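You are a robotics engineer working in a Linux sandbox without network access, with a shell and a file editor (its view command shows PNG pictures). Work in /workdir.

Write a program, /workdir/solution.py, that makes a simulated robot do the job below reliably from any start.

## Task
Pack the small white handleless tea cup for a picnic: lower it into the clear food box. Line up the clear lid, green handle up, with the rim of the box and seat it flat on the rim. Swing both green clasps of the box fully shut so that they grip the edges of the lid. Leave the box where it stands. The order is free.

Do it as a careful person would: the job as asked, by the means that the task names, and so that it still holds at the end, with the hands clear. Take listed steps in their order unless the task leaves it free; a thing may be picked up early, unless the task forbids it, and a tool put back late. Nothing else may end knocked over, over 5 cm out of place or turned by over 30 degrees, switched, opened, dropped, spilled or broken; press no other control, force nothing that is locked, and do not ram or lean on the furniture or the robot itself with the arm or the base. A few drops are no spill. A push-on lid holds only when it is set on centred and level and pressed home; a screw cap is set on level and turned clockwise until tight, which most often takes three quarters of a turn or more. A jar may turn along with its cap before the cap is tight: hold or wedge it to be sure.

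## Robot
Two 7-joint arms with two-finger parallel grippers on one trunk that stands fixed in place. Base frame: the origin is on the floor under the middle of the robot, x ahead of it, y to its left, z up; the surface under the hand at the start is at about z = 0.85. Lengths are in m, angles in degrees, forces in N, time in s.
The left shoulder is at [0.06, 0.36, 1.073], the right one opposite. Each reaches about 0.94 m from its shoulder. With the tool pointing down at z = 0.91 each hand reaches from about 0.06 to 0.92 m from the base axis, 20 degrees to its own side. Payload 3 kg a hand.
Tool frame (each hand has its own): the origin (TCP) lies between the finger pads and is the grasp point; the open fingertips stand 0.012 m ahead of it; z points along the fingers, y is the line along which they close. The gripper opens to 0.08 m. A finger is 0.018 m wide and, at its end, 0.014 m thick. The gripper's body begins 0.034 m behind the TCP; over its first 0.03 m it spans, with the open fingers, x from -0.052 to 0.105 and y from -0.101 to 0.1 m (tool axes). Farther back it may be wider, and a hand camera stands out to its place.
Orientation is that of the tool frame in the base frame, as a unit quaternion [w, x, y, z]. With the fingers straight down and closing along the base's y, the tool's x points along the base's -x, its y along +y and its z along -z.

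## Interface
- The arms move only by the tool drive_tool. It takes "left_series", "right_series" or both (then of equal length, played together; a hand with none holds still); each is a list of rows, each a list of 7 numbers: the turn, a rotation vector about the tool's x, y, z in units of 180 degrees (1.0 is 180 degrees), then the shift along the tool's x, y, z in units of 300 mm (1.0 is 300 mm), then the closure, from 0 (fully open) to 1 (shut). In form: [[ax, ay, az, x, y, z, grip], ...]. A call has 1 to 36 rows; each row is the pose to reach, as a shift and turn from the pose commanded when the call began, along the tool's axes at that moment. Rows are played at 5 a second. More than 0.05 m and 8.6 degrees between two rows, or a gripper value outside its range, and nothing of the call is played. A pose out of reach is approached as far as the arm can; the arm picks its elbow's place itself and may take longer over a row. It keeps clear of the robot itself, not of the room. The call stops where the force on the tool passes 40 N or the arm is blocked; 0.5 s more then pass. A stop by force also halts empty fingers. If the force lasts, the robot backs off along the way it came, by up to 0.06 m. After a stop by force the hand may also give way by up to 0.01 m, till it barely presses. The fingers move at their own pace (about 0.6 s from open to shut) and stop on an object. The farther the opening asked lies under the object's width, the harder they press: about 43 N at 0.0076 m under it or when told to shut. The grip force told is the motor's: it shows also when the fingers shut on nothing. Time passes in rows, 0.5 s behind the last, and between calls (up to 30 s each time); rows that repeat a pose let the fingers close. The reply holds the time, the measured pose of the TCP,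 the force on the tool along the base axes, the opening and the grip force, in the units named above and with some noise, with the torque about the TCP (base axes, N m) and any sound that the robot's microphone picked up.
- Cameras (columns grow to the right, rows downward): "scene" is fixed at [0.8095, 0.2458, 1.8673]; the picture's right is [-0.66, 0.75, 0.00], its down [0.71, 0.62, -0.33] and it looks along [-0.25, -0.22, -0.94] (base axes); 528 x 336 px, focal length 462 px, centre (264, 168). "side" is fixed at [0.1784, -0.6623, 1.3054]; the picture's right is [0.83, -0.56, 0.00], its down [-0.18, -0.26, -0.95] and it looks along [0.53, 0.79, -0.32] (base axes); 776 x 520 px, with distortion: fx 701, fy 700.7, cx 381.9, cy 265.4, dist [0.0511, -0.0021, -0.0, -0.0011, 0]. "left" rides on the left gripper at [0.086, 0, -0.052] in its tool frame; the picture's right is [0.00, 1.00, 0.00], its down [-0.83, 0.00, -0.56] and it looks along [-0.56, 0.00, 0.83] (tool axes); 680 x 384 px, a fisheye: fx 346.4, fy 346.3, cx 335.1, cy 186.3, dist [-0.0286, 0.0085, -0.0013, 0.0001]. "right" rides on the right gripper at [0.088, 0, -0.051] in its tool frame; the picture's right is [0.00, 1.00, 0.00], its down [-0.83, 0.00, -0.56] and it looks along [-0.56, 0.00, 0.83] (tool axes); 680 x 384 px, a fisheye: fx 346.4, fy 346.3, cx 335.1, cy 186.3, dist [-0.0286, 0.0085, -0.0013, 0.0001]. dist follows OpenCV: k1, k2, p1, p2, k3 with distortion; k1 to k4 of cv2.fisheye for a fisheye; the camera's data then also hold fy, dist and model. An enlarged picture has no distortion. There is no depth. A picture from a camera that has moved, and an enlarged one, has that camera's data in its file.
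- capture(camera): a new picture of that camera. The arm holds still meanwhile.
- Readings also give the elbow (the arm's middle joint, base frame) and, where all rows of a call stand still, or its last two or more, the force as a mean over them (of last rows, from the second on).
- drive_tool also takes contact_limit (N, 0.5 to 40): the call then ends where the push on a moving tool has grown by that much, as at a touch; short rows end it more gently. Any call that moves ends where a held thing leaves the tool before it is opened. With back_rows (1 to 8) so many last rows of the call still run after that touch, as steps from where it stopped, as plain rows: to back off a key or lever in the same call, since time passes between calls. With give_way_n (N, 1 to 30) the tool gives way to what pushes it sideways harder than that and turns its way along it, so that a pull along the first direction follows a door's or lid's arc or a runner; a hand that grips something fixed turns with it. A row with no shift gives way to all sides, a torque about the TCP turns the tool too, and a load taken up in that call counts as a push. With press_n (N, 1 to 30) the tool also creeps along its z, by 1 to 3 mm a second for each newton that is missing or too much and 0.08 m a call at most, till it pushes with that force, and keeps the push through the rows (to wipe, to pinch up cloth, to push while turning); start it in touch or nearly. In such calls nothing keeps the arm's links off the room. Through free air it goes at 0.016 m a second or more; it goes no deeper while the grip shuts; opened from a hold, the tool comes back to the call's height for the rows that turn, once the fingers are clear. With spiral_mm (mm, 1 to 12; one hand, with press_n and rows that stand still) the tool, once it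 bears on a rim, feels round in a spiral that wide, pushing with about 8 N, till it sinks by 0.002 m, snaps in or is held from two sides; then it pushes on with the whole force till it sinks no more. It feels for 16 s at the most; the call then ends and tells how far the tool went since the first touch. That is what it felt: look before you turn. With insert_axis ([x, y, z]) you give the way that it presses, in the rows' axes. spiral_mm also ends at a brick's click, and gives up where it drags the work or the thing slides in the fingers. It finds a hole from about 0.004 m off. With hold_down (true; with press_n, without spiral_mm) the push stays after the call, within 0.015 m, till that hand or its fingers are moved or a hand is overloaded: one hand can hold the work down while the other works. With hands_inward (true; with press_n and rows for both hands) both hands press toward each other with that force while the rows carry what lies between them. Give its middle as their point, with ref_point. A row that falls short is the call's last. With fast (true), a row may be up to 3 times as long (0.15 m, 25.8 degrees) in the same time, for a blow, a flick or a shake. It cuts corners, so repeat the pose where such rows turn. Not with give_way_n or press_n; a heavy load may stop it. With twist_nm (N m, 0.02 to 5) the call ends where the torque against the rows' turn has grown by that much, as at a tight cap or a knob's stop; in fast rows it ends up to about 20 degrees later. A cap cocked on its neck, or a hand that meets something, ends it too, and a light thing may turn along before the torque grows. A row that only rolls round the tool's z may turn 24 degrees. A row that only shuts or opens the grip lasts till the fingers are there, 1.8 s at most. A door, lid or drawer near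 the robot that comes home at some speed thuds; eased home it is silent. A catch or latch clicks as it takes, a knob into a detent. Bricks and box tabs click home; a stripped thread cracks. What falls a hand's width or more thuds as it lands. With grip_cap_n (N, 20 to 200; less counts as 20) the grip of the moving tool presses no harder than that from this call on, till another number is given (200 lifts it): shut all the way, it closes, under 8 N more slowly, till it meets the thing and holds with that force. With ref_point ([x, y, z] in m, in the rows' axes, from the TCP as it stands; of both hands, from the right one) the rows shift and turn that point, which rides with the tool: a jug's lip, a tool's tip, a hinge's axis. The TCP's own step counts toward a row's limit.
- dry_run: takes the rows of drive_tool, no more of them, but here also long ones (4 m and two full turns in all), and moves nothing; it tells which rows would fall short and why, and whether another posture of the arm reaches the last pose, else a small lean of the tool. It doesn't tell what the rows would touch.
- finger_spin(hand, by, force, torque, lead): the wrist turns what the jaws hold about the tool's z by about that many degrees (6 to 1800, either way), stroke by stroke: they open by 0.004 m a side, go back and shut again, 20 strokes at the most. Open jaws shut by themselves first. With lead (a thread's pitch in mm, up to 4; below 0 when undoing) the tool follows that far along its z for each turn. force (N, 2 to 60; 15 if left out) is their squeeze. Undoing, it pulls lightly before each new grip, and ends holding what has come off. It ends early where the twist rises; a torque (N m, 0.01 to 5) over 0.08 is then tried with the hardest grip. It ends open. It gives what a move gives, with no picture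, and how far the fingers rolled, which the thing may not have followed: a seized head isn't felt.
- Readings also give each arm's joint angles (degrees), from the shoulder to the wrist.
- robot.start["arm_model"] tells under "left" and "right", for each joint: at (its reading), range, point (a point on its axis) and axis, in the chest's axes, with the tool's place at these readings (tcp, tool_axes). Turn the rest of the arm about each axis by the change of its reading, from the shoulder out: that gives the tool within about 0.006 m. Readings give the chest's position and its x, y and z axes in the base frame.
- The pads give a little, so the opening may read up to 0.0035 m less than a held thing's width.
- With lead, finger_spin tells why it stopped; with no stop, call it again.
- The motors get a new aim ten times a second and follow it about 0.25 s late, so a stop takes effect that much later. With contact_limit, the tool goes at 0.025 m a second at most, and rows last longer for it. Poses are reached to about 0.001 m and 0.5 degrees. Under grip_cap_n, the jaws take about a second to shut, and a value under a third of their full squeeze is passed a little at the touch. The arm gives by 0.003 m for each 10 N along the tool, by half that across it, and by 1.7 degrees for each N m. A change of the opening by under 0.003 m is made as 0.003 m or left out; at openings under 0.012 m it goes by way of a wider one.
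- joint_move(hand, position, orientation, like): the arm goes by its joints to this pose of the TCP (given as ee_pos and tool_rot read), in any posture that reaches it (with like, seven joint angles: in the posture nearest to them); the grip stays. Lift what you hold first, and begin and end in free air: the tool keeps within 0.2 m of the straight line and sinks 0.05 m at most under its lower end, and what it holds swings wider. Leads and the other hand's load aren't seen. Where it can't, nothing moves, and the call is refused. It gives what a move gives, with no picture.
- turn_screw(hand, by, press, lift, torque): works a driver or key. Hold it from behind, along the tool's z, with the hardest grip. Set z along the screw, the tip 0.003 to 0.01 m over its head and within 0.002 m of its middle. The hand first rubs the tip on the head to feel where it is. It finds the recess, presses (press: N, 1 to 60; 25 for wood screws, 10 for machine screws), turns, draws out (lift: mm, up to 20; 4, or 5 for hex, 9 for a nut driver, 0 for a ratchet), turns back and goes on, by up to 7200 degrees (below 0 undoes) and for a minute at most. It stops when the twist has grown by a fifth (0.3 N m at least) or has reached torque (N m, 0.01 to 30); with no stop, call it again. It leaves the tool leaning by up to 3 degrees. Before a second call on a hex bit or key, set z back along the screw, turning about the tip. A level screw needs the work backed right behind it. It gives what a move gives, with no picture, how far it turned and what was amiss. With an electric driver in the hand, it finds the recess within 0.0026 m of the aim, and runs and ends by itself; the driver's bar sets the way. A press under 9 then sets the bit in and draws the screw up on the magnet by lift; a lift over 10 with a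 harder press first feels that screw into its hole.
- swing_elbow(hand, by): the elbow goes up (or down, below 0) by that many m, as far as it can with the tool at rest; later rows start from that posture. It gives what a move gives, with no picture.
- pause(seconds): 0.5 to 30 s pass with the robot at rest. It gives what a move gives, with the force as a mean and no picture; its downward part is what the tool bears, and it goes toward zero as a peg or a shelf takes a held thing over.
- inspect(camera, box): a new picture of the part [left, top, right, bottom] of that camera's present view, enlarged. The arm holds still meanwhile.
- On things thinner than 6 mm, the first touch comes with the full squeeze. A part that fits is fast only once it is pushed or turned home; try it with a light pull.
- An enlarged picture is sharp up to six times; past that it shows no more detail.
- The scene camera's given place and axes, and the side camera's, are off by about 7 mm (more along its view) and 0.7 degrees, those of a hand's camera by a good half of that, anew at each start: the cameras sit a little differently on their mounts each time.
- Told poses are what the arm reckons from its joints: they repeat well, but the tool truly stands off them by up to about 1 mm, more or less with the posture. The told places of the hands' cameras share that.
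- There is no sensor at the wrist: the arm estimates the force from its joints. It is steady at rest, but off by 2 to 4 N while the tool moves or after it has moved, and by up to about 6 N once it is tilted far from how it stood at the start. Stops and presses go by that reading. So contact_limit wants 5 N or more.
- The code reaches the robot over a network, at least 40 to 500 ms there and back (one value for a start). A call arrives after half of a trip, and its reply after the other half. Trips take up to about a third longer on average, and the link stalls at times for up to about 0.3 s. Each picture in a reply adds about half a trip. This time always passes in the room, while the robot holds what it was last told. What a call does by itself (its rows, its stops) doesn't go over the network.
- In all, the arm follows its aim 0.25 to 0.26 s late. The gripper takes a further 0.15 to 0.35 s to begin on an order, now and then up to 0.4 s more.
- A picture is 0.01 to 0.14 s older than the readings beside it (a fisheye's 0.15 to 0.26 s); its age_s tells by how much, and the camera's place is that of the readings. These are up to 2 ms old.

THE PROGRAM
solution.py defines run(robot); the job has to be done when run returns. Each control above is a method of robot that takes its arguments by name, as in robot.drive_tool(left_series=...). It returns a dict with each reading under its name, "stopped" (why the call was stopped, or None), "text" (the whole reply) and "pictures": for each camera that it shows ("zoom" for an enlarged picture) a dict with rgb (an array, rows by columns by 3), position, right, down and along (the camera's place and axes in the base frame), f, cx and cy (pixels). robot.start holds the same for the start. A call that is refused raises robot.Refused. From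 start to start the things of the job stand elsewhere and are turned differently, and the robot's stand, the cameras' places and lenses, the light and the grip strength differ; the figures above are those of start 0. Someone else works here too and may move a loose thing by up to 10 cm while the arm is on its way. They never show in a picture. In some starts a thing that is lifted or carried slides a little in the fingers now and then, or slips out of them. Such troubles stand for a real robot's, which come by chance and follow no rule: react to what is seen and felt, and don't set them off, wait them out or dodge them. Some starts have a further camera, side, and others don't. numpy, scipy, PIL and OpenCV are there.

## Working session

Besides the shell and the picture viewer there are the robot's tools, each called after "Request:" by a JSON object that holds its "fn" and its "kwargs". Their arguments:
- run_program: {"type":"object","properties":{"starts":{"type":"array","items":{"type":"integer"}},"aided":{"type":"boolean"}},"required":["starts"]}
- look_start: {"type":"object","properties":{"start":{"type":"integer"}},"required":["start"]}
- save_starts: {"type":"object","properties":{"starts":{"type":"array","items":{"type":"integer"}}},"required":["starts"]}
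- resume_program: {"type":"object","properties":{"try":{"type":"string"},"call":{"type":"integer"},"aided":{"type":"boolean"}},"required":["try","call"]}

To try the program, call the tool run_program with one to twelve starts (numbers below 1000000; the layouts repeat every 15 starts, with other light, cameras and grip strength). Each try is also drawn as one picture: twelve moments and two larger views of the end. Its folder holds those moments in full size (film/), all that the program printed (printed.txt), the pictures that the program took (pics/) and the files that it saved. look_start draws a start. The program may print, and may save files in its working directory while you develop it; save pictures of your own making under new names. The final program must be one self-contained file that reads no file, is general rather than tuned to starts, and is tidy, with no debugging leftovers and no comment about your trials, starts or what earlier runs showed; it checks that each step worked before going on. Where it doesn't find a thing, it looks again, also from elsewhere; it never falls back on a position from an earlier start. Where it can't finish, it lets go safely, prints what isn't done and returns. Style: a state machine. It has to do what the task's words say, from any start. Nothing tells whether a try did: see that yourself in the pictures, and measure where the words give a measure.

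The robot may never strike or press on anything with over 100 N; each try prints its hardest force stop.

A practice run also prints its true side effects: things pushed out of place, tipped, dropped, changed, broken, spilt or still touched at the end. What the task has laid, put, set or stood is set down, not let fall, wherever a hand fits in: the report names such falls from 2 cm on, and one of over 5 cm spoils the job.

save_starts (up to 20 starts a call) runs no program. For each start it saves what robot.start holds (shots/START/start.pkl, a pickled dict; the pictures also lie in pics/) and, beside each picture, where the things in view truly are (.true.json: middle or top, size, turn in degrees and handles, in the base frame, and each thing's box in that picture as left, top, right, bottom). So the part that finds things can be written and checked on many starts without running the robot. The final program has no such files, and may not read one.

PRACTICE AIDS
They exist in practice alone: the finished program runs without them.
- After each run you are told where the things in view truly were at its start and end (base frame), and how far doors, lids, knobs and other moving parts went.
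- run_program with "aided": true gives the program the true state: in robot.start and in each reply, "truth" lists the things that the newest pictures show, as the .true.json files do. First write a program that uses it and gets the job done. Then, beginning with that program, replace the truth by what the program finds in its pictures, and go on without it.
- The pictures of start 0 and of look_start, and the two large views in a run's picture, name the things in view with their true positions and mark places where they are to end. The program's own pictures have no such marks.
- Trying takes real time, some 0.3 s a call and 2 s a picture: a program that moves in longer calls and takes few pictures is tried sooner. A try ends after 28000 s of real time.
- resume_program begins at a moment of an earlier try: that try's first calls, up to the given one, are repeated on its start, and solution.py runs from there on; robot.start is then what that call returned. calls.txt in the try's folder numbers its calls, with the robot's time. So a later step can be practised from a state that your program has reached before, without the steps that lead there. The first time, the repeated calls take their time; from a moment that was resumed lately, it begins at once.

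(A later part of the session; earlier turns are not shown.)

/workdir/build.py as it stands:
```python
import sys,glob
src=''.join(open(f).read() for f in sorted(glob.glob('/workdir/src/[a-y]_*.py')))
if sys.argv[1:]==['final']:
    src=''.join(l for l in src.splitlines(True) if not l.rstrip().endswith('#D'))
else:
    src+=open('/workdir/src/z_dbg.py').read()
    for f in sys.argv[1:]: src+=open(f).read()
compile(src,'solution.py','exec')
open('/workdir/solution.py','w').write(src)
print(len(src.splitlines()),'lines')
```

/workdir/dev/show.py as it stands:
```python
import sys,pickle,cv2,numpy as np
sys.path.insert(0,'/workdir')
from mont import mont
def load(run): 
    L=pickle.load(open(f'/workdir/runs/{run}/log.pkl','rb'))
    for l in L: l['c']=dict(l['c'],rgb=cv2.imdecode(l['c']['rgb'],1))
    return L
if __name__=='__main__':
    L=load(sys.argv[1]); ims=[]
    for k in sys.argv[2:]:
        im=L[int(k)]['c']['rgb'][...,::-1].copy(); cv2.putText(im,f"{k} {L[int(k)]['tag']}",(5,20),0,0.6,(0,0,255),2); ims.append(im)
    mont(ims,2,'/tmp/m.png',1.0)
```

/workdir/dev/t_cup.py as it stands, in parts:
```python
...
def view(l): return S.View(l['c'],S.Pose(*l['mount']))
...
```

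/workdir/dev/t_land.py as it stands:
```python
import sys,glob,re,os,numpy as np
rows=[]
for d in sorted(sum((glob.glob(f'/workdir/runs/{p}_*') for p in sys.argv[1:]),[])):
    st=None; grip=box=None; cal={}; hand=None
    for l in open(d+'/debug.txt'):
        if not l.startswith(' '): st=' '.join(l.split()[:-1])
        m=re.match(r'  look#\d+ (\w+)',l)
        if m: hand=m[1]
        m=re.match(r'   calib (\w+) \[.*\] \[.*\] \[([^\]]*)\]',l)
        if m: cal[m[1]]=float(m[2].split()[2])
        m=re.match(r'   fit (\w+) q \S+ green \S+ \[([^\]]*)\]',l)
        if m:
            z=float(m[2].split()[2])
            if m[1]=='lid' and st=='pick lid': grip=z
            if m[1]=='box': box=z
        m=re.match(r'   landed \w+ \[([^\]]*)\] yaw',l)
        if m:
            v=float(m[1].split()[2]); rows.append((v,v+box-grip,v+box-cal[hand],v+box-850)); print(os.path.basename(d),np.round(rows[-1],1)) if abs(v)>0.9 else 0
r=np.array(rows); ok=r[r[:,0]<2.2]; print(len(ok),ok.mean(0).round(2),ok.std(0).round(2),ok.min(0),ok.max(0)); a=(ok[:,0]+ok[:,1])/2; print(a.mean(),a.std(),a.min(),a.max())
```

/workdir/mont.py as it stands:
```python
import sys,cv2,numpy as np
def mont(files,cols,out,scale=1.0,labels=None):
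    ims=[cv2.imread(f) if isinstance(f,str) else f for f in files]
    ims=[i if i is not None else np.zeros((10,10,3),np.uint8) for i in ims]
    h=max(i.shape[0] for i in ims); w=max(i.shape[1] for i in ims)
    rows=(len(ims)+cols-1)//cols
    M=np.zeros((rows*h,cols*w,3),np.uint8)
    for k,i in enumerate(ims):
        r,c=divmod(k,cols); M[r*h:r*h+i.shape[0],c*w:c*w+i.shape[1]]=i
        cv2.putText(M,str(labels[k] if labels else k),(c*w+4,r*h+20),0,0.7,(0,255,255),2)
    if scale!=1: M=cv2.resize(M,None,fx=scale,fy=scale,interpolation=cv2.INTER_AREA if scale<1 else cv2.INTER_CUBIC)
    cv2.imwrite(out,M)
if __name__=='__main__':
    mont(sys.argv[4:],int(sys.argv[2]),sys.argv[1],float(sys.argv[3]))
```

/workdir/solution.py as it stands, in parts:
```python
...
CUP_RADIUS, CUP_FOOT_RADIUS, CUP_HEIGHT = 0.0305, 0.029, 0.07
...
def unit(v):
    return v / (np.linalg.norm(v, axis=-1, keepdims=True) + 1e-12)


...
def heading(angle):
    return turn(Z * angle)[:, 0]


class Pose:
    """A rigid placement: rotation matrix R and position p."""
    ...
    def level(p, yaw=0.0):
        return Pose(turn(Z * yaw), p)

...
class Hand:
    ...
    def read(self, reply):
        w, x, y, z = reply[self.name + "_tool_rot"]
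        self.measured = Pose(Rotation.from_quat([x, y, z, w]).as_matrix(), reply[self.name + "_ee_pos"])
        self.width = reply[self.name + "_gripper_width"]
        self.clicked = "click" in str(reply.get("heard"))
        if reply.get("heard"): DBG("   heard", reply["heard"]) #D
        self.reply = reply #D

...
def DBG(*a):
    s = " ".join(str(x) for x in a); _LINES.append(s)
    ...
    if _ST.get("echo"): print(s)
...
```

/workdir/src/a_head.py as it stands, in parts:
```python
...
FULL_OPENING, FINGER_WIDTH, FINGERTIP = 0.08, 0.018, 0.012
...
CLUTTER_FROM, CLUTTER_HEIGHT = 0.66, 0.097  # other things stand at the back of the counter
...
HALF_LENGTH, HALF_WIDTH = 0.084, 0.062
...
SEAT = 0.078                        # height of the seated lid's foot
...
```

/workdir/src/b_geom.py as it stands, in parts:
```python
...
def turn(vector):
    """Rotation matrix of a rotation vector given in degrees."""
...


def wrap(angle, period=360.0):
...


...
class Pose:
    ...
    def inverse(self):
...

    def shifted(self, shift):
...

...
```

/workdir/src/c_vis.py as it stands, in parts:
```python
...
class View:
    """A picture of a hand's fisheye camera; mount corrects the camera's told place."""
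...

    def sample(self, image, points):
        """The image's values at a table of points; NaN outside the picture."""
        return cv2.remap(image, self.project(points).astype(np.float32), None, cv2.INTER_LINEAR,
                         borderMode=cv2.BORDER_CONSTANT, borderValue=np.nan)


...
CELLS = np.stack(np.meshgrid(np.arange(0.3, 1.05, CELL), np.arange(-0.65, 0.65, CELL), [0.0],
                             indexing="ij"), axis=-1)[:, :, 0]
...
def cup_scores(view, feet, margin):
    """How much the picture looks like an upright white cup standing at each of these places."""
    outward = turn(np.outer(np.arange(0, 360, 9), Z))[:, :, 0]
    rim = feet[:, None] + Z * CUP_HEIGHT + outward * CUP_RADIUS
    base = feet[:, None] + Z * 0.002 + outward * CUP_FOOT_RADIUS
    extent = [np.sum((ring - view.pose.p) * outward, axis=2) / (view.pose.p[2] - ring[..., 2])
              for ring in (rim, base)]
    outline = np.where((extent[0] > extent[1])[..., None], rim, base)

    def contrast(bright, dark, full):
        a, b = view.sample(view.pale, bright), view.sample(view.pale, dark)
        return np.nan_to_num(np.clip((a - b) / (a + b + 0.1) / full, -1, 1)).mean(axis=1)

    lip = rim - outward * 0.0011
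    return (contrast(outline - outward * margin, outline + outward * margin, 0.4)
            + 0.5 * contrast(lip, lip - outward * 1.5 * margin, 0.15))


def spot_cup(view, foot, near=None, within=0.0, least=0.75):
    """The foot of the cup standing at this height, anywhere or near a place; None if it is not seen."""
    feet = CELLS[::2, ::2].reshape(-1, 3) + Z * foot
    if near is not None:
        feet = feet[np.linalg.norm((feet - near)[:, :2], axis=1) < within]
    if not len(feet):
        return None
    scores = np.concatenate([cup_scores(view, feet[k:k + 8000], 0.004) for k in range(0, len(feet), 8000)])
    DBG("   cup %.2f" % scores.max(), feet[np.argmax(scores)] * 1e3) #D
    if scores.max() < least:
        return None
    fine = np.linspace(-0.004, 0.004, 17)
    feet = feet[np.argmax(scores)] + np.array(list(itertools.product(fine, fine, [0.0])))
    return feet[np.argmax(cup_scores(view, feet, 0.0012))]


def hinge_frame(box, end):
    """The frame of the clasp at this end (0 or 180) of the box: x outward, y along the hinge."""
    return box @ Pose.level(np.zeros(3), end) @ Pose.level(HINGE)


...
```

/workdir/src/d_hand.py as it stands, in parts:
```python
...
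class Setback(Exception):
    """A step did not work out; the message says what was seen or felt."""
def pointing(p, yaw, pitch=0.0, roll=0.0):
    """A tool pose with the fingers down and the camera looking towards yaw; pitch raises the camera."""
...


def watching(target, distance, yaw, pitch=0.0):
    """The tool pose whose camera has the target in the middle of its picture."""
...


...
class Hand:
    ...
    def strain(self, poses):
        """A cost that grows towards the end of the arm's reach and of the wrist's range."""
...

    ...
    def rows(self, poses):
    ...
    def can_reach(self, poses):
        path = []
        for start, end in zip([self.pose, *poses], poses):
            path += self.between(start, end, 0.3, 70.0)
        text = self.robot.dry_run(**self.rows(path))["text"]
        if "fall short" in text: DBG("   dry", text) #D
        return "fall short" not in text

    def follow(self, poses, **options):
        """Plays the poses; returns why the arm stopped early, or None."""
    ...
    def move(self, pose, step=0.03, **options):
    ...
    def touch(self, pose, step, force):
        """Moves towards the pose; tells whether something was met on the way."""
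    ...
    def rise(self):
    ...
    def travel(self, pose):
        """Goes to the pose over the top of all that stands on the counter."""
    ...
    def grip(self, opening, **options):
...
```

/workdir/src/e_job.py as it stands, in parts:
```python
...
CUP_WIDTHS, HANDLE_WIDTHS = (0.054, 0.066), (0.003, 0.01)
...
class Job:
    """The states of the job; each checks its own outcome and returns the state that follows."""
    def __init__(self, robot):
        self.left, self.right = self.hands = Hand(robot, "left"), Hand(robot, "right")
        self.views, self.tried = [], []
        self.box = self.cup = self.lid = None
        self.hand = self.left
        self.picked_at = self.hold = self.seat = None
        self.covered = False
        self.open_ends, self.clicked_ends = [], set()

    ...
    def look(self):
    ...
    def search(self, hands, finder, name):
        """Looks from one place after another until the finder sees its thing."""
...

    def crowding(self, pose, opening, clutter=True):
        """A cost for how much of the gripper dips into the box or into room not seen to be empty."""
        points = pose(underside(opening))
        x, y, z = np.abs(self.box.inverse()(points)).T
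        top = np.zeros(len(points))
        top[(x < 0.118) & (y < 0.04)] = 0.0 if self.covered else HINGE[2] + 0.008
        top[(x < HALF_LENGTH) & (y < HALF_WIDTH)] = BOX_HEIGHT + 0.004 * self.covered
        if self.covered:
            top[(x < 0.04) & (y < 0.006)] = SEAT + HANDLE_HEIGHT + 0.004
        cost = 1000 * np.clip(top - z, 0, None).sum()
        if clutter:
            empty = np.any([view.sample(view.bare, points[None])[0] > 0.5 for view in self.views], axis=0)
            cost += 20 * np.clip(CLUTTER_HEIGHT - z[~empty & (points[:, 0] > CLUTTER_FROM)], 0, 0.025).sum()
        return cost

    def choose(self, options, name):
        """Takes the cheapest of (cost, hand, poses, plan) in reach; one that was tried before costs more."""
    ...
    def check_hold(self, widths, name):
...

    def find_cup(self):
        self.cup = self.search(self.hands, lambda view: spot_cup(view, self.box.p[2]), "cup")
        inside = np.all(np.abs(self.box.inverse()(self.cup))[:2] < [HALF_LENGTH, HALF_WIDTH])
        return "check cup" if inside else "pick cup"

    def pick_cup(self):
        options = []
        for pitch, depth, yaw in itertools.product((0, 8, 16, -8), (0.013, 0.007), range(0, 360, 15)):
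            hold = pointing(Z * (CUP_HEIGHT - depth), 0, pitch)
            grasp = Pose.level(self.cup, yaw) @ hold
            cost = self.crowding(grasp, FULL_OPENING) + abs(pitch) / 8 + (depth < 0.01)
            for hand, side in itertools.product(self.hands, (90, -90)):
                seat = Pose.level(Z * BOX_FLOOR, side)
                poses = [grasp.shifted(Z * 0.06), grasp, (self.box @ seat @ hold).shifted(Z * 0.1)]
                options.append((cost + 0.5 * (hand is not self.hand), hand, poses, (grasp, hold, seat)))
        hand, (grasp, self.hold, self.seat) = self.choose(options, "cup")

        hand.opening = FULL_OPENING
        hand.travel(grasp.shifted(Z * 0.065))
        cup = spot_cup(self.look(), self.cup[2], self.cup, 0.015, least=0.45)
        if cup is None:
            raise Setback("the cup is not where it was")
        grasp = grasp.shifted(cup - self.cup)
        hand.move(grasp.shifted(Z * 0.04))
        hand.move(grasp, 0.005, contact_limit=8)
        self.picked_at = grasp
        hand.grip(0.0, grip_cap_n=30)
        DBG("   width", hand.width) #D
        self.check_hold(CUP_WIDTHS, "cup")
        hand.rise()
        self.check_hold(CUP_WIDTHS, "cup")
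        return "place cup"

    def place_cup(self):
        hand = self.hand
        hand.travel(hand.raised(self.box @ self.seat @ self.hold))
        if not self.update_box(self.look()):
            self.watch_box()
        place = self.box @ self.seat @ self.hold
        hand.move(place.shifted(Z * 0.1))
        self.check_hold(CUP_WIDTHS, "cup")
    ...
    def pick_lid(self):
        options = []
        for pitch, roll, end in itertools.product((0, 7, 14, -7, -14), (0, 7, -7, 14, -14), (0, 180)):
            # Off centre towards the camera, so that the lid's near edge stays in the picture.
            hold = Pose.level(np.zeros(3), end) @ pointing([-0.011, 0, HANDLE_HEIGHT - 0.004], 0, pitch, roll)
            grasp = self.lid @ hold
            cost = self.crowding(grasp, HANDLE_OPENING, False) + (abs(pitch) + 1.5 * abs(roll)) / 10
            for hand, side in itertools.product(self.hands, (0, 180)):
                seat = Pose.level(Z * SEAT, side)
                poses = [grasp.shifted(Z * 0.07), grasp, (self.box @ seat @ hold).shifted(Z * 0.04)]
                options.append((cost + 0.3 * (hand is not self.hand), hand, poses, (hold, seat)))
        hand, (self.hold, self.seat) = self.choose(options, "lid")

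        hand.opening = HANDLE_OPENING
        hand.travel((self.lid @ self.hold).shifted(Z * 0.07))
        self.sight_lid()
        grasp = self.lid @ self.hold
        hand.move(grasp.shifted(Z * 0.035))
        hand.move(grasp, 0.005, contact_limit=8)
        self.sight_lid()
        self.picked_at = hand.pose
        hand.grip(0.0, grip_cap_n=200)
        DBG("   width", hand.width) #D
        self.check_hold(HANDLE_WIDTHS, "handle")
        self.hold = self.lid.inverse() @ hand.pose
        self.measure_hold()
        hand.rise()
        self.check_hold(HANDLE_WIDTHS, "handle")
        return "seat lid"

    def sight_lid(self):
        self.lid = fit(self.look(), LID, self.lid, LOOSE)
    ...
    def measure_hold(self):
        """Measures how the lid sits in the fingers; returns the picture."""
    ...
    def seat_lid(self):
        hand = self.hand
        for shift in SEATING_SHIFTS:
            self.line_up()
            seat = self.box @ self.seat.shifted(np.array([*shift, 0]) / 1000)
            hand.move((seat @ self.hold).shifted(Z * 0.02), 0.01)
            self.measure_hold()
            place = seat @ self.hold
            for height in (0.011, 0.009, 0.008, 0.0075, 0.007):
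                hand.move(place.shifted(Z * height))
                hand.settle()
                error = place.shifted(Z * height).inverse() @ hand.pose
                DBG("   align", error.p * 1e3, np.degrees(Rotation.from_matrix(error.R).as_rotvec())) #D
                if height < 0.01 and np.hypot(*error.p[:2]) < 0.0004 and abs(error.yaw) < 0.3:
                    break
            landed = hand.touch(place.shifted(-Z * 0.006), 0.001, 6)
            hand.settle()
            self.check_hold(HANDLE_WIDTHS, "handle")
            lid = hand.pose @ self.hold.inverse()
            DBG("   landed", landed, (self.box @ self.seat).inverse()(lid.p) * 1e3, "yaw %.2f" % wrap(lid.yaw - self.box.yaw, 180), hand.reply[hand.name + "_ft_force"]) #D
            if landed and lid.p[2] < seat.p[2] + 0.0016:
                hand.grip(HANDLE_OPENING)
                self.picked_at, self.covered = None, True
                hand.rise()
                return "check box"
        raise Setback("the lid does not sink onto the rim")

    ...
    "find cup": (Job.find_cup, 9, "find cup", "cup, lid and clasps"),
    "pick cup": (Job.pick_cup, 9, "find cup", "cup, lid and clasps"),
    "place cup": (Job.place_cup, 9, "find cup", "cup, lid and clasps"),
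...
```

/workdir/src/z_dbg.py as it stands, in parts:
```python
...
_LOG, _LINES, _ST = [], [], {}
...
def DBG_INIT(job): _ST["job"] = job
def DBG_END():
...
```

```bash
cd /workdir && cat >> dev/t_land.py <<'EOF'
print(np.sort(r[:,1]).round(1))
EOF
python3 dev/t_land.py 023 024 026 027 028 | tail -5
cat > dev/x_lie.py <<'EOF'

def run(robot):
    job = Job(robot); DBG_INIT(job); _ST["state"] = "lie"
    hand = job.left
    hand.opening = FULL_OPENING
    hand.rise()
    r = robot.capture(camera="scene")
    hand.travel(pointing([0.5, 0.42, 1.2], 10)); hand.look()
    t = [t for t in _LOG[-1]["truth"] if "cup" in t["name"]][0]; print(t)
    c = np.array(t["centre"])
    for yaw in (75, -105, -15, 30, -60):
        for pose in (pointing(c + Z * 0.08, yaw), watching(c, 0.2, yaw, 10)):
            if np.isfinite(hand.strain([pose])):
                hand.travel(pose); hand.look()
    DBG_END()
EOF
python3 build.py dev/x_lie.py
```

```text
[-0.6 -0.5 -0.5 -0.4 -0.3 -0.3 -0.3 -0.2 -0.2 -0.2 -0.2 -0.2 -0.2 -0.2
 -0.1 -0.1 -0.1 -0.1 -0.1 -0.1 -0.   0.   0.   0.   0.   0.   0.   0.1
  0.1  0.1  0.2  0.2  0.2  0.2  0.2  0.3  0.3  0.3  0.4  0.4  0.4  0.4
  0.4  0.5  0.5  0.6  0.6  0.6  0.7  2.4  2.7  2.8  2.8  2.8  3.   3.1
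  4.9  5.3]
992 lines
```

Request:
{"fn": "resume_program", "kwargs": {"try": "028_start43", "call": 43, "aided": true}}

```text
start 43: the program ran to its end; ended at 145 s after 54 calls; force stops 0; side effects: none; picture: runs/029_start43/film.png
truly, at the start (base frame, m): small tea cup middle [0.601, 0.332, 0.885], turned -130.0 degrees; clear food box middle [0.611, 0.042, 0.891], turned 116.0 degrees; clear box lid middle [0.629, -0.252, 0.869], turned -136.0 degrees; clear box top [0.611, 0.042, 0.933], turned 116.0 degrees; green box clasp middle [0.519, -0.003, 0.913], turned to 100.0 degrees (shut 0.0, open 150.0); green box clasp middle [0.703, 0.087, 0.913], turned to 100.0 degrees (shut 0.0, open 150.0); mug middle [0.86, 0.18, 0.897], turned 110.0 degrees; plastic board middle [0.87, 0.43, 0.855], turned -88.0 degrees
truly, at the end (base frame, m): small tea cup middle [0.63, 0.412, 0.88], turned 165.0 degrees; clear food box middle [0.611, 0.042, 0.891], turned 116.0 degrees; clear box lid middle [0.629, -0.252, 0.869], turned -136.0 degrees; clear box top [0.611, 0.042, 0.933], turned 116.0 degrees; green box clasp middle [0.519, -0.003, 0.913], turned to 100.0 degrees (shut 0.0, open 150.0); green box clasp middle [0.703, 0.087, 0.913], turned to 100.0 degrees (shut 0.0, open 150.0); plastic board middle [0.87, 0.43, 0.855], turned -88.0 degrees; mug middle [0.86, 0.18, 0.897], turned 110.0 degrees; teaspoon middle [0.94, 0.24, 0.857], turned -5.0 degrees; kettle switch middle [1.004, 0.542, 0.888], turned to 0.0 degrees (shut 0.0, open 14.0); lid middle [1.035, 0.29, 0.949], turned -70.0 degrees; emptied jam jar middle [1.035, 0.29, 0.901], turned -70.0 degrees
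truly, parts that move: green box clasp turns from 0 (shut) to 150 (open) degrees: 100 at the start, 100 to 100 on the way, 100 at the end; green box clasp turns from 0 (shut) to 150 (open) degrees: 100 at the start, 100 to 100 on the way, 100 at the end; top drawer unit drawer slides from 0 (shut) to 663 (open) mm: 0 at the start, 0 to 0 on the way, 0 at the end; right pot cupboard door turns from 0 (shut) to 108 (open) degrees: 0 at the start, 0 to 0 on the way, 0 at the end; kettle switch turns from 0 (shut) to 14 (open) degrees: 0 at the start, 0 to 0 on the way, 0 at the end
{'name': 'small tea cup', 'centre': [0.63, 0.412, 0.88], 'size': [0.062, 0.062, 0.07], 'yaw': 165.0, 'tilt': 88, 'foot_top_z': [0.838, 0.921]}
```

```bash
cd /workdir && cat runs/029_start43/debug.txt | cut -c1-100; python3 dev/show.py 029_start43 1 2 3 4 5 6 7 8
```

```text
  look#0 left t 75.8  cup [0.63, 0.412, 0.88] 165.0 88; box [0.611, 0.042, 0.891] 116.0 0; lid [0.62
  look#1 left t 81.8  cup [0.63, 0.412, 0.88] 165.0 88; box [0.611, 0.042, 0.891] 116.0 0; lid [0.62
  look#2 left t 87.8  cup [0.63, 0.412, 0.88] 165.0 88; box [0.611, 0.042, 0.891] 116.0 0; lid [0.62
  look#3 left t 98.8  cup [0.63, 0.412, 0.88] 165.0 88; box [0.611, 0.042, 0.891] 116.0 0; lid [0.62
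  look#4 left t 104.5  cup [0.63, 0.412, 0.88] 165.0 88; box [0.611, 0.042, 0.891] 116.0 0; lid [0.6
  look#5 left t 112.4  cup [0.63, 0.412, 0.88] 165.0 88; box [0.611, 0.042, 0.891] 116.0 0; lid [0.6
  look#6 left t 118.3  cup [0.63, 0.412, 0.88] 165.0 88; box [0.611, 0.042, 0.891] 116.0 0; lid [0.6
  look#7 left t 125.0  cup [0.63, 0.412, 0.88] 165.0 88; box [0.611, 0.042, 0.891] 116.0 0; lid [0.6
  look#8 left t 130.8  cup [0.63, 0.412, 0.88] 165.0 88; box [0.611, 0.042, 0.891] 116.0 0; lid [0.6
  look#9 left t 138.6  cup [0.63, 0.412, 0.88] 165.0 88; box [0.611, 0.042, 0.891] 116.0 0; lid [0.6
  look#10 left t 144.8  cup [0.63, 0.412, 0.88] 165.0 88; box [0.611, 0.042, 0.891] 116.0 0; lid [0.
```

View /tmp/m.png

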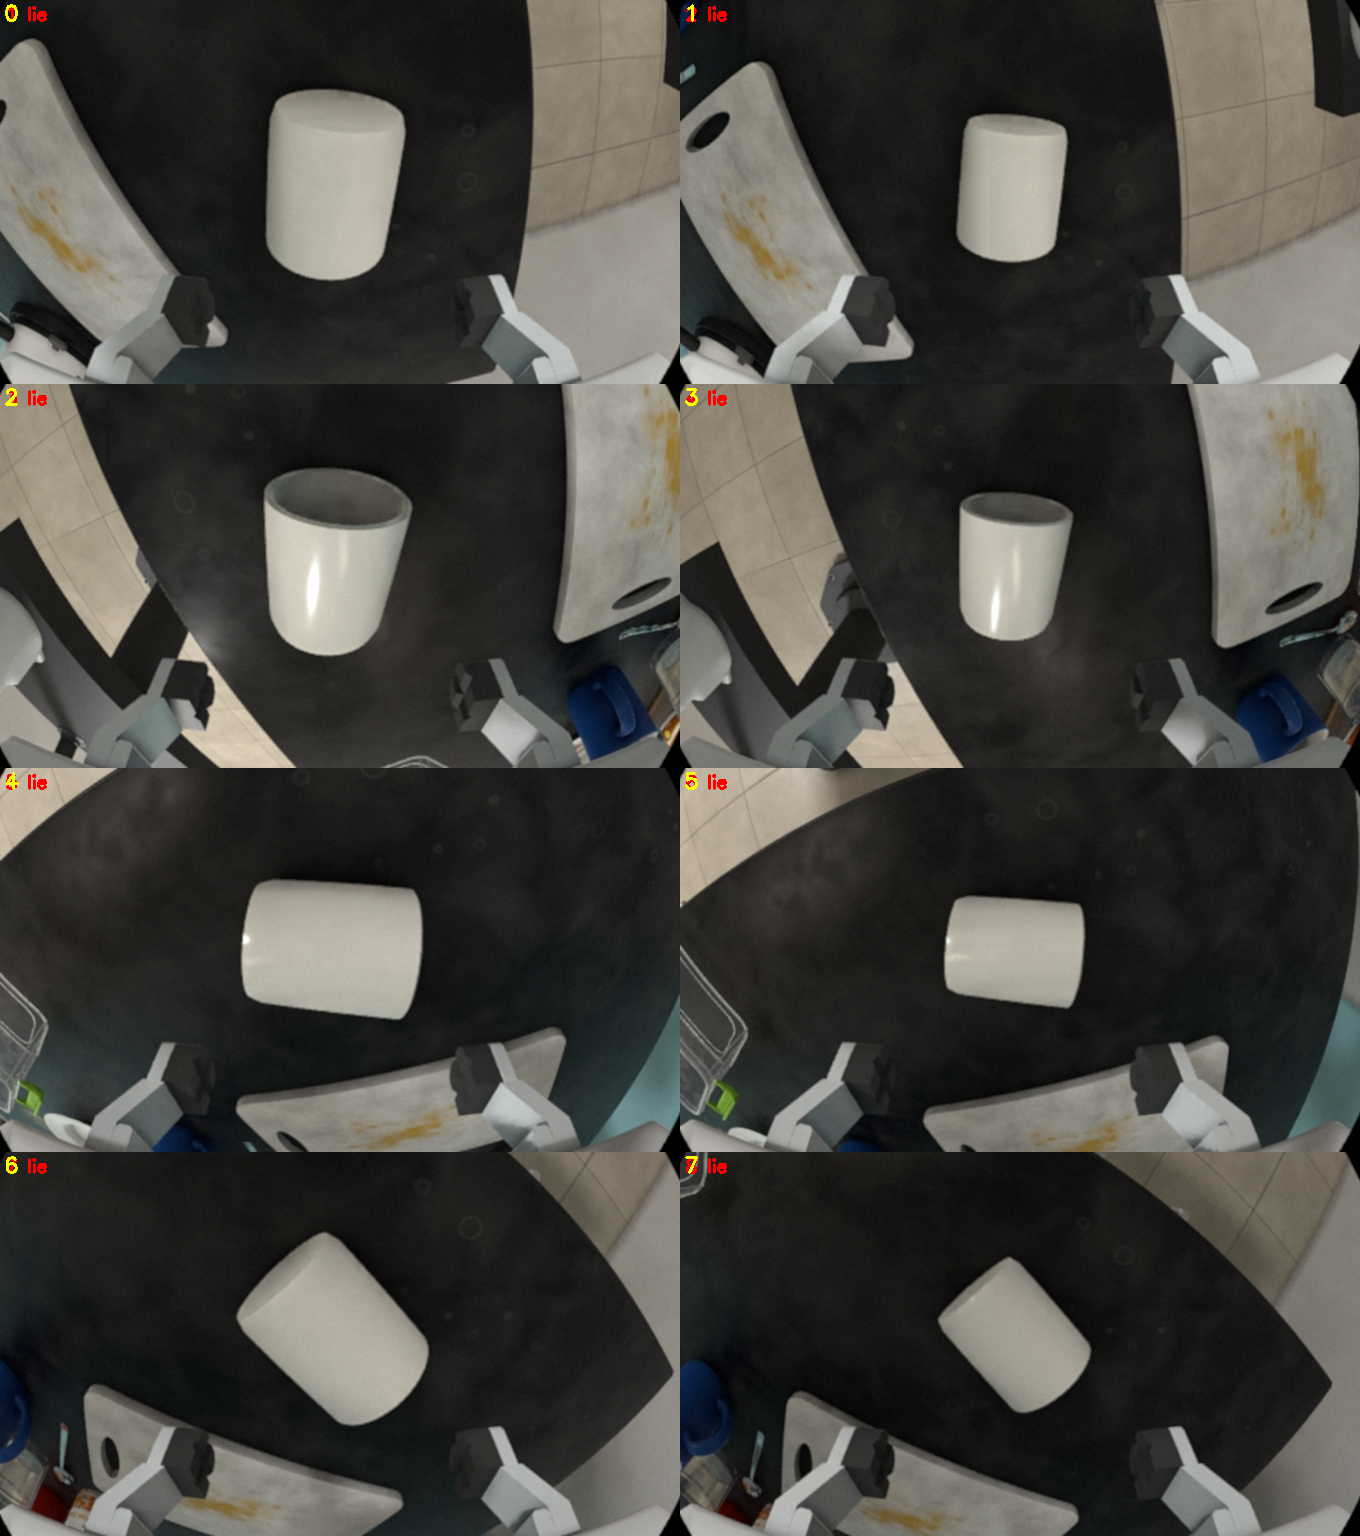

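```bash
cd /workdir && python3 - <<'EOF'
p='src/c_vis.py'; s=open(p).read()
s=s.replace('''    def sample(self, image, points):''','''    def contrast(self, bright, dark, full):
        """For each row of two tables of points, how much paler the first are, from -1 to 1."""
        a, b = self.sample(self.pale, bright), self.sample(self.pale, dark)
        return np.nan_to_num(np.clip((a - b) / (a + b + 0.1) / full, -1, 1)).mean(axis=1)

    def sample(self, image, points):''')
old=s[s.index('''
    def contrast(bright, dark, full):'''):s.index('def spot_cup(')]
new='''    lip = rim - outward * 0.0011
    return (view.contrast(outline - outward * margin, outline + outward * margin, 0.4)
            + 0.5 * view.contrast(lip, lip - outward * 1.5 * margin, 0.15))


'''
s=s.replace(old,new)
s=s.replace('''def hinge_frame(box, end):''','''def fallen_cup_scores(view, middles, yaw, margin):
    """How much the picture looks like the cup lying on its side, along yaw, at each of these places."""
    axis, to_camera = heading(yaw), (view.pose.p - middles)[:, None]
    across = unit(np.cross(axis, to_camera))
    arc = np.radians(np.linspace(20, 160, 7))[:, None]
    outline, outward = [], []
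    for sign in (1, -1):
        end = axis * sign * CUP_HEIGHT / 2
        hidden_half = np.cross(axis, across) * np.sign((to_camera - end) @ end)[..., None]
        outline += [sign * across * CUP_RADIUS + end * np.linspace(-0.8, 0.8, 7)[:, None],
                    end + CUP_RADIUS * (np.cos(arc) * across + np.sin(arc) * hidden_half)]
        outward += [sign * across.repeat(7, axis=1), np.cos(arc) * across + np.sin(arc) * sign * axis]
    outline, outward = middles[:, None] + np.hstack(outline), margin * np.hstack(outward)
    return view.contrast(outline - outward, outline + outward, 0.4)


def spot_fallen_cup(view, counter):
    """The level frame in the middle of the cup that lies on its side, x along it; None if it is not seen."""
    def best(middles, yaws, margin):
        scores = np.array([fallen_cup_scores(view, middles, yaw, margin) for yaw in yaws])
        row, column = np.unravel_index(np.argmax(scores), scores.shape)
        return Pose.level(middles[column], yaws[row]), scores.max()

    cells = CELLS[::2, ::2] + Z * (counter + CUP_RADIUS)
    middles = cells[view.sample(view.pale, cells) > 0.25]
    if not len(middles):
        return None
    cup, _ = best(middles, np.arange(0, 180, 15), 0.005)
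    fine = np.linspace(-0.006, 0.006, 13)
    cup, score = best(cup.p + list(itertools.product(fine, fine, [0.0])), cup.yaw + np.arange(-14, 15, 2), 0.002)
    DBG("   fallen %.2f" % score, cup.p * 1e3, cup.yaw) #D
    return cup if score > 0.6 else None


def hollowness(view, cup):
    """How unevenly lit the end of the fallen cup is that its frame's x points to."""
    angles = np.radians(np.arange(0, 360, 15))
    face = [[CUP_HEIGHT / 2, r * np.cos(a), r * np.sin(a)] for r in (0.012, 0.021) for a in angles]
    pale = np.nan_to_num(view.sample(view.pale, cup([face])))
    return pale.std() / (pale.mean() + 0.01)


def hinge_frame(box, end):''')
open(p,'w').write(s)
EOF
python3 build.py; cat > dev/t_lie.py <<'EOF'
import sys,glob,os,time
sys.path.insert(0,'/workdir'); sys.path.insert(0,'/workdir/dev')
from show import load
import solution as S, numpy as np
S.DBG=lambda *a: print(*a,end=' ')
for r,ks in (('029_start43',range(11)),('028_start43',range(9,21)),('027_start17',(9,10,13)),('027_start36',(9,12,13)),('026_start14',(9,12,13))):
    L=load(r)
    for k in ks:
        l=L[k]; t0=time.time(); v=S.View(l['c'],S.Pose(*l['mount'])); print(r,k,end=' ')
        S.spot_cup(v,0.85); c=S.spot_fallen_cup(v,0.85)
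        if c: print('hollow',[(round(e),round(float((v.pose.p-c.p)@S.heading(e)),3),round(float(S.hollowness(v,S.Pose.level(c.p,e))),3)) for e in (c.yaw,c.yaw+180) if (v.pose.p-c.p)@S.heading(e)>0.05],end='')
        print(' %.1fs'%(time.time()-t0))
EOF
cd /tmp; python3 /workdir/dev/t_lie.py
```

```text
1019 lines
029_start43 0    cup 0.42 [905.  45. 850.]    fallen 1.00 [631.  410.  880.5] 69.0 hollow [(249, 0.083, 0.191)] 2.4s
029_start43 1    cup 0.53 [635. 400. 850.]    fallen 0.95 [632.  411.  880.5] 69.0 hollow [(249, 0.087, 0.12)] 1.7s
029_start43 2    cup 0.48 [635. 400. 850.]    fallen 1.00 [632.  411.  880.5] 69.0 hollow [(249, 0.081, 0.134)] 1.7s
029_start43 3    cup 0.43 [620. 425. 850.]    fallen 0.74 [629.  413.  880.5] 69.0 hollow [(69, 0.085, 0.088)] 1.8s
029_start43 4    cup 0.39 [760. 190. 850.]    fallen 0.80 [629.  415.  880.5] 69.0 hollow [(69, 0.077, 0.085)] 1.8s
029_start43 5    cup 0.40 [600. 420. 850.]    fallen 0.90 [628.  411.  880.5] 68.00000000000001 hollow [] 2.2s
029_start43 6    cup 0.46 [630. 410. 850.]    fallen 0.93 [629.  411.  880.5] 68.00000000000001 hollow [] 2.0s
029_start43 7    cup 0.49 [800. 305. 850.]    fallen 0.94 [630.  410.  880.5] 66.99999999999999 hollow [(247, 0.067, 0.208)] 1.6s
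029_start43 8    cup 0.45 [800. 310. 850.]    fallen 1.00 [630.  410.  880.5] 69.0 hollow [(249, 0.062, 0.219)] 1.5s
029_start43 9    cup 0.42 [795. 390. 850.]    fallen 0.72 [628.  412.  880.5] 68.00000000000001 hollow [(68, 0.053, 0.054)] 2.0s
029_start43 10    cup 0.46 [630. 415. 850.]    fallen 0.88 [629.  413.  880.5] 68.00000000000001 hollow [] 1.9s
028_start43 9    cup 1.34 [600. 330. 850.]    fallen 0.50 [787.  500.  880.5] 87.99999999999999  3.1s
028_start43 10    cup 1.22 [600. 335. 850.]    fallen 0.47 [806.  503.  880.5] 177.0  2.1s
028_start43 11    cup 0.49 [635. 405. 850.]    fallen 1.00 [633.  410.  880.5] 66.99999999999999 hollow [(247, 0.256, 0.099)] 3.1s
028_start43 12    cup 0.55 [ 800. -500.  850.]    fallen 0.72 [639.  415.  880.5] 69.0 hollow [(249, 0.705, 0.101)] 3.1s
028_start43 13    cup 0.46 [845.  20. 850.]    fallen 0.49 [1050.   280.   880.5] 83.99999999999999  3.3s
028_start43 14    cup 0.53 [550.  60. 850.]    fallen 0.63 [693.   88.  880.5] 113.99999999999999 hollow [(294, 0.261, 0.16)] 3.2s
028_start43 15    cup 0.42 [800. 295. 850.]    fallen 1.00 [629.  411.  880.5] 66.99999999999999 hollow [(247, 0.087, 0.208)] 2.1s
028_start43 16    cup 0.43 [ 800. -495.  850.]    fallen 0.44 [561.    3.  880.5] 115.99999999999999  2.3s
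028_start43 17    cup 0.55 [630. 410. 850.]    fallen 1.00 [633.  414.  880.5] 66.99999999999999 hollow [(247, 0.16, 0.112)] 2.1s
028_start43 18    cup 0.62 [550.  60. 850.]    fallen 0.55 [ 810.  -488.   880.5] 0.0  2.2s
028_start43 19    cup 0.52 [1000.  165.  850.]    fallen 0.42 [1006.   162.   880.5] 157.0  3.4s
028_start43 20    cup 0.47 [1010.  180.  850.]    fallen 0.59 [638.  422.  880.5] 69.0  3.3s
027_start17 9    cup 1.49 [580. 190. 850.]    fallen 0.46 [ 828.  -104.   880.5] 107.99999999999999  2.7s
027_start17 10    cup 0.71 [580. 190. 850.]    fallen 0.47 [487.  134.  880.5] 87.99999999999999  1.9s
027_start17 13    cup 0.70 [605.  25. 850.]    fallen 0.53 [594.  112.  880.5] 19.0  2.8s
027_start36 9    cup 1.48 [530. 290. 850.]    fallen 0.53 [1010.   300.   880.5] 107.00000000000001  3.2s
027_start36 12    cup 1.20 [615.  75. 850.]    fallen 0.50 [447.    8.  880.5] 89.99999999999999  2.4s
027_start36 13    cup 0.64 [620.  80. 850.]    fallen 0.61 [612.   14.  880.5] 133.0 hollow [] 3.3s
026_start14 9    cup 1.38 [700. 220. 850.]    fallen 0.68 [708.  218.  880.5] -9.999999999999998 hollow [(170, 0.33, 0.181)] 3.0s
026_start14 12    cup 0.89 [665.  -0. 850.]    fallen 0.43 [ 666.  -200.   880.5] 85.99999999999999  2.0s
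026_start14 13    cup 0.84 [670.   5. 850.]    fallen 0.52 [ 622.  -273.   880.5] -4.0  2.8s
```

```bash
cd /workdir && cat > dev/t_lie2.py <<'EOF'
import sys,glob,os,time
sys.path.insert(0,'/workdir'); sys.path.insert(0,'/workdir/dev')
from show import load
import solution as S, numpy as np
from solution import *
S.DBG=lambda *a: None
np.set_printoptions(precision=1,suppress=True,linewidth=200)
for r,ks in (('029_start43',range(11)),('028_start43',(11,15,17))):
    L=load(r)
    for k in ks:
        l=L[k]; v=S.View(l['c'],S.Pose(*l['mount'])); c=S.spot_fallen_cup(v,0.85)
        axis=c.R[:,0]; across=unit(np.cross(axis,v.pose.p-c.p))
        t=np.linspace(-0.032,0.032,9); rr=np.arange(0.022,0.038,0.0002); W=0
        for s in (1,-1):
            P=v.sample(v.pale,c.p+t[:,None,None]*axis+s*rr[None,:,None]*across)
            g=np.clip(-np.diff(P,axis=1),0,None)**3; W=W+(g@(rr[1:]-0.0001))/g.sum(1)
        print(r,k,W*1e3)
EOF
cd /tmp; python3 /workdir/dev/t_lie2.py
```

```text
029_start43 0 [56.  58.4 59.1 59.7 60.  60.5 61.3 61.5 62.1]
029_start43 1 [55.  57.5 58.1 59.  59.6 60.2 60.9 61.7 62.2]
029_start43 2 [55.2 57.7 58.1 58.9 59.4 60.2 60.9 61.5 62.3]
029_start43 3 [57.2 57.6 58.4 59.  59.7 60.2 60.9 61.7 61.9]
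029_start43 4 [57.3 57.8 58.7 59.1 59.8 60.4 61.1 61.6 61. ]
029_start43 5 [54.9 57.2 57.8 58.5 59.1 59.9 60.5 61.  61.8]
029_start43 6 [55.5 57.7 58.3 58.8 59.6 60.1 60.8 61.4 61.8]
029_start43 7 [54.4 57.2 57.9 58.6 59.4 60.  60.7 61.3 62. ]
029_start43 8 [54.8 57.6 58.3 58.8 59.5 60.2 60.7 61.3 61.9]
029_start43 9 [56.3 57.2 58.  58.6 59.4 60.  60.7 61.3 61.9]
029_start43 10 [56.7 57.7 58.4 59.  59.5 60.  60.6 61.3 61.7]
028_start43 11 [57.4 58.9 59.6 60.  61.  61.3 61.8 62.  62.7]
028_start43 15 [56.2 58.7 59.1 59.4 60.1 61.2 61.4 61.8 62.3]
028_start43 17 [57.3 58.5 59.5 59.8 60.6 60.9 61.4 62.1 62.4]
```

```bash
cd /workdir && python3 - <<'EOF'
p='src/c_vis.py'; s=open(p).read()
old=s[s.index('def spot_fallen_cup('):s.index('def hinge_frame(')]
new='''def spot_fallen_cup(view, counter, near=None, within=0.0, least=0.8):
    """The level frame in the middle of the cup that lies on its side, x towards its mouth; None if not seen."""
    def best(middles, yaws, margin):
        scores = np.array([fallen_cup_scores(view, middles, yaw, margin) for yaw in yaws])
        row, column = np.unravel_index(np.argmax(scores), scores.shape)
        return Pose.level(middles[column], yaws[row]), scores.max()

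    cells = CELLS[::2, ::2] + Z * (counter + CUP_RADIUS)
    middles = cells[view.sample(view.pale, cells) > 0.25]
    if near is not None:
        middles = middles[np.linalg.norm(middles - near, axis=1) < within]
    if not len(middles):
        return None
    cup, _ = best(middles, np.arange(0, 180, 15), 0.005)
    fine = np.linspace(-0.006, 0.006, 13)
    cup, score = best(cup.p + list(itertools.product(fine, fine, [0.0])), cup.yaw + np.arange(-14, 15, 2), 0.002)

    # The cup widens towards its mouth.
    stations = np.linspace(-0.024, 0.024, 9)
    across = np.outer(np.linspace(0.023, 0.038, 60), unit(np.cross(cup.R[:, 0], view.pose.p - cup.p)))
    axis = cup(np.outer(stations, X))[:, None]
    widths = sum(np.argmin(np.diff(view.sample(view.pale, axis + side * across)), axis=1) for side in (1, -1))
    DBG("   fallen %.2f" % score, cup.p * 1e3, "%.0f" % cup.yaw, "taper %.2f" % (widths @ stations)) #D
    return Pose.level(cup.p, cup.yaw + 180 * (widths @ stations < 0)) if score > least else None


'''
s=s.replace(old,new)
open(p,'w').write(s)

p='src/d_hand.py'; s=open(p).read()
s=s.replace('''        text = self.robot.dry_run(**self.rows(path))["text"]
''','''        try:
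            text = self.robot.dry_run(**self.rows(path))["text"]
        except self.robot.Refused:
            return False
''')
open(p,'w').write(s)

p='src/e_job.py'; s=open(p).read()
s=s.replace('''        if clutter:
            empty = np.any([view.sample(view.bare, points[None])[0] > 0.5 for view in self.views], axis=0)
            cost += 20 * np.clip(CLUTTER_HEIGHT - z[~empty & (points[:, 0] > CLUTTER_FROM)], 0, 0.025).sum()
        return cost
''','''        if clutter:
            unknown = ~self.seen_empty(points) & (points[:, 0] > CLUTTER_FROM)
            cost += 20 * np.clip(CLUTTER_HEIGHT - z[unknown], 0, 0.025).sum()
        return cost
''')
s=s.replace('''    def crowding(self''','''    def seen_empty(self, points):
        return np.any([view.sample(view.bare, points[None])[0] > 0.5 for view in self.views], axis=0)

    def crowding(self''')
old=s[s.index('    def find_cup(self):'):s.index('    def pick_cup(self):')]
new='''    def find_cup(self):
        def finder(view):
            foot = spot_cup(view, self.box.p[2])
            self.fallen = None if foot is not None else spot_fallen_cup(view, self.box.p[2])
            return self.fallen.p if self.fallen else foot

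        self.cup = self.search(self.hands, finder, "cup")
        if np.all(np.abs(self.box.inverse()(self.cup))[:2] < [HALF_LENGTH, HALF_WIDTH]):
            return "find lid" if self.fallen else "check cup"
        return "stand cup" if self.fallen else "pick cup"

    def stand_cup(self):
        """Takes the fallen cup from above and tips it so far upright that it settles on its foot."""
        ring = 0.05 * turn(np.outer(np.arange(0, 360, 30), Z))[:, :, 0]
        places = [self.box.p + [0, y, 0] for y in np.arange(-0.45, 0.46, 0.06)]
        places = [place for place in places if self.seen_empty(place + ring).all()]
        options = []
        for pitch in (65, 80, -52):
            side = np.sign(pitch)
            hold = pointing(Z * (CUP_HEIGHT - 0.016), 0, pitch) @ Pose.level(-Z * 0.005)
            lying = Pose(turn(Z * 90 * (1 + side)) @ turn(-Y * 90 * side), -X * CUP_HEIGHT / 2) @ hold
            tipped = Pose(turn(-Y * 18 * side), Z * 0.009) @ hold
            grasp = self.fallen @ lying
            for place, yaw in itertools.product(places, range(0, 360, 30)):
                release = Pose.level(place, yaw) @ tipped
                cost = (self.crowding(grasp, FULL_OPENING) + self.crowding(release, FULL_OPENING) + (pitch != 65)
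                        + 40 * max(0.0, 0.25 - np.linalg.norm((release(-Z * 0.15) - self.box.p)[:2])))
                poses = [grasp.shifted(Z * 0.06), grasp, release.shifted(Z * 0.1), release]
                options += [(cost, hand, poses, (lying, release)) for hand in self.hands]
        hand, (lying, release) = self.choose(options, "fallen cup")

        hand.opening = FULL_OPENING
        hand.travel((self.fallen @ lying).shifted(Z * 0.08))
        fallen = spot_fallen_cup(self.look(), self.box.p[2], self.fallen.p, 0.015, least=0.5)
        if fallen is None or abs(wrap(fallen.yaw - self.fallen.yaw)) > 20:
            raise Setback("the cup does not lie as it did")
        self.take_cup(fallen @ lying)
        hand.travel(release.shifted(Z * 0.025))
        if not hand.touch(release.shifted(-Z * 0.012), 0.0015, 5):
            raise Setback("the cup did not meet the counter")
        hand.grip(FULL_OPENING)
        self.picked_at = None
        hand.move(hand.pose @ Pose.level(-Z * 0.06), 0.004)
        return "find cup"

    def take_cup(self, grasp):
        hand = self.hand
        hand.move(grasp.shifted(Z * 0.045))
        hand.move(grasp, 0.005, contact_limit=8)
        self.picked_at = grasp
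        hand.grip(0.0, grip_cap_n=30)
        DBG("   width", hand.width) #D
        self.check_hold(CUP_WIDTHS, "cup")
        hand.rise()
        self.check_hold(CUP_WIDTHS, "cup")

'''
s=s.replace(old,new)
old=s[s.index('        grasp = grasp.shifted(cup - self.cup)\n'):s.index('        return "place cup"')]
s=s.replace(old,'        self.take_cup(grasp.shifted(cup - self.cup))\n')
s=s.replace('self.box = self.cup = self.lid = None','self.box = self.cup = self.fallen = self.lid = None')
s=s.replace('self.picked_at = self.hold = self.seat = None','self.picked_at = self.hold = self.seat = self.counter = None')
s=s.replace('''        self.measure_hold()
        hand.rise()
''','''        self.measure_hold()
        # The lid's own height on the counter is the best gauge for its height on the box.
        foot = (hand.pose @ self.hold.inverse()).p[2]
        self.counter = foot if abs(foot - self.box.p[2]) < 0.005 else self.box.p[2]
        hand.rise()
''')
s=s.replace('lid.p[2] < seat.p[2] + 0.0016','lid.p[2] < self.counter + SEAT + 0.0015')
s=s.replace('''"yaw %.2f" % wrap(lid.yaw - self.box.yaw, 180), hand''','''"yaw %.2f" % wrap(lid.yaw - self.box.yaw, 180), "rel %.1f" % ((lid.p[2] - self.counter - SEAT) * 1e3), hand''')
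s=s.replace('''    "pick cup": (''','''    "stand cup": (Job.stand_cup, 6, "find cup", "cup, lid and clasps"),
    "pick cup": (''')
open(p,'w').write(s)
EOF
python3 build.py; cd /tmp; sed -i '/hollow/d' /workdir/dev/t_lie.py; python3 /workdir/dev/t_lie.py | head -22
```

```text
1072 lines
029_start43 0    cup 0.42 [905.  45. 850.]    fallen 1.00 [631.  410.  880.5] 69 taper 0.41  2.4s
029_start43 1    cup 0.53 [635. 400. 850.]    fallen 0.95 [632.  411.  880.5] 69 taper 0.80  1.7s
029_start43 2    cup 0.48 [635. 400. 850.]    fallen 1.00 [632.  411.  880.5] 69 taper 0.67  1.6s
029_start43 3    cup 0.43 [620. 425. 850.]    fallen 0.74 [629.  413.  880.5] 69 taper 0.67  1.8s
029_start43 4    cup 0.39 [760. 190. 850.]    fallen 0.80 [629.  415.  880.5] 69 taper 0.61  1.8s
029_start43 5    cup 0.40 [600. 420. 850.]    fallen 0.90 [628.  411.  880.5] 68 taper 0.63  2.0s
029_start43 6    cup 0.46 [630. 410. 850.]    fallen 0.93 [629.  411.  880.5] 68 taper 0.60  1.7s
029_start43 7    cup 0.49 [800. 305. 850.]    fallen 0.94 [630.  410.  880.5] 67 taper 0.75  1.5s
029_start43 8    cup 0.45 [800. 310. 850.]    fallen 1.00 [630.  410.  880.5] 69 taper 0.59  1.6s
029_start43 9    cup 0.42 [795. 390. 850.]    fallen 0.72 [628.  412.  880.5] 68 taper 0.70  2.2s
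029_start43 10    cup 0.46 [630. 415. 850.]    fallen 0.88 [629.  413.  880.5] 68 taper 0.69  2.0s
028_start43 9    cup 1.34 [600. 330. 850.]    fallen 0.50 [787.  500.  880.5] 88 taper 0.92  3.0s
028_start43 10    cup 1.22 [600. 335. 850.]    fallen 0.47 [806.  503.  880.5] 177 taper 0.08  2.2s
028_start43 11    cup 0.49 [635. 405. 850.]    fallen 1.00 [633.  410.  880.5] 67 taper 0.58  2.9s
028_start43 12    cup 0.55 [ 800. -500.  850.]    fallen 0.72 [639.  415.  880.5] 69 taper 0.77  2.6s
028_start43 13    cup 0.46 [845.  20. 850.]    fallen 0.49 [1050.   280.   880.5] 84 taper -0.38  2.9s
028_start43 14    cup 0.53 [550.  60. 850.]    fallen 0.63 [693.   88.  880.5] 114 taper 0.11  3.0s
028_start43 15    cup 0.42 [800. 295. 850.]    fallen 1.00 [629.  411.  880.5] 67 taper 0.64  2.1s
028_start43 16    cup 0.43 [ 800. -495.  850.]    fallen 0.44 [561.    3.  880.5] 116 taper -1.69  2.2s
028_start43 17    cup 0.55 [630. 410. 850.]    fallen 1.00 [633.  414.  880.5] 67 taper 0.63  2.0s
028_start43 18    cup 0.62 [550.  60. 850.]    fallen 0.55 [ 810.  -488.   880.5] 0 taper -1.43  2.0s
028_start43 19    cup 0.52 [1000.  165.  850.]    fallen 0.42 [1006.   162.   880.5] 157 taper 2.89  3.2s
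```

Request:
{"fn": "run_program", "kwargs": {"starts": [43], "aided": true}}

```text
start 43: the program ran to its end; ended at 218 s after 125 calls; force stops 0; side effects: none; picture: runs/030_start43/film.png
truly, at the start (base frame, m): small tea cup middle [0.601, 0.332, 0.885], turned -130.0 degrees; clear food box middle [0.611, 0.042, 0.891], turned 116.0 degrees; clear box lid middle [0.629, -0.252, 0.869], turned -136.0 degrees; clear box top [0.611, 0.042, 0.933], turned 116.0 degrees; green box clasp middle [0.519, -0.003, 0.913], turned to 100.0 degrees (shut 0.0, open 150.0); green box clasp middle [0.703, 0.087, 0.913], turned to 100.0 degrees (shut 0.0, open 150.0); mug middle [0.86, 0.18, 0.897], turned 110.0 degrees; plastic board middle [0.87, 0.43, 0.855], turned -88.0 degrees
truly, at the end (base frame, m): small tea cup middle [0.613, 0.042, 0.889], turned -151.0 degrees; clear food box middle [0.612, 0.042, 0.891], turned 116.0 degrees; clear box lid middle [0.612, 0.042, 0.947], turned 116.0 degrees; clear box top [0.612, 0.042, 0.933], turned 116.0 degrees; green box clasp middle [0.535, 0.004, 0.932], turned to 0.1 degrees (shut 0.0, open 150.0); green box clasp middle [0.689, 0.08, 0.932], turned to 0.0 degrees (shut 0.0, open 150.0)
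truly, parts that move: green box clasp turns from 0 (shut) to 150 (open) degrees: 100 at the start, 100 to 100.1 on the way, 100.1 at the end; green box clasp turns from 0 (shut) to 150 (open) degrees: 100 at the start, 0 to 100.1 on the way, 0 at the end; top drawer unit drawer slides from 0 (shut) to 663 (open) mm: 0 at the start, 0 to 0 on the way, 0 at the end; second drawer unit drawer slides from 0 (shut) to 663 (open) mm: 0 at the start, 0 to 0 on the way, 0 at the end; green box clasp turns from 0 (shut) to 150 (open) degrees: 100.1 at the start, 100.1 to 100.1 on the way, 100.1 at the end; green box clasp turns from 0 (shut) to 150 (open) degrees: 53 at the start, 0.1 to 53 on the way, 0.1 at the end; green box clasp turns from 0 (shut) to 150 (open) degrees: 100.1 at the start, 100.1 to 100.1 on the way, 100.1 at the end; green box clasp turns from 0 (shut) to 150 (open) degrees: 56.2 at the start, 0.1 to 56.2 on the way, 0.1 at the end
The cup is packed, the lid is seated and both clasps are shut.
```

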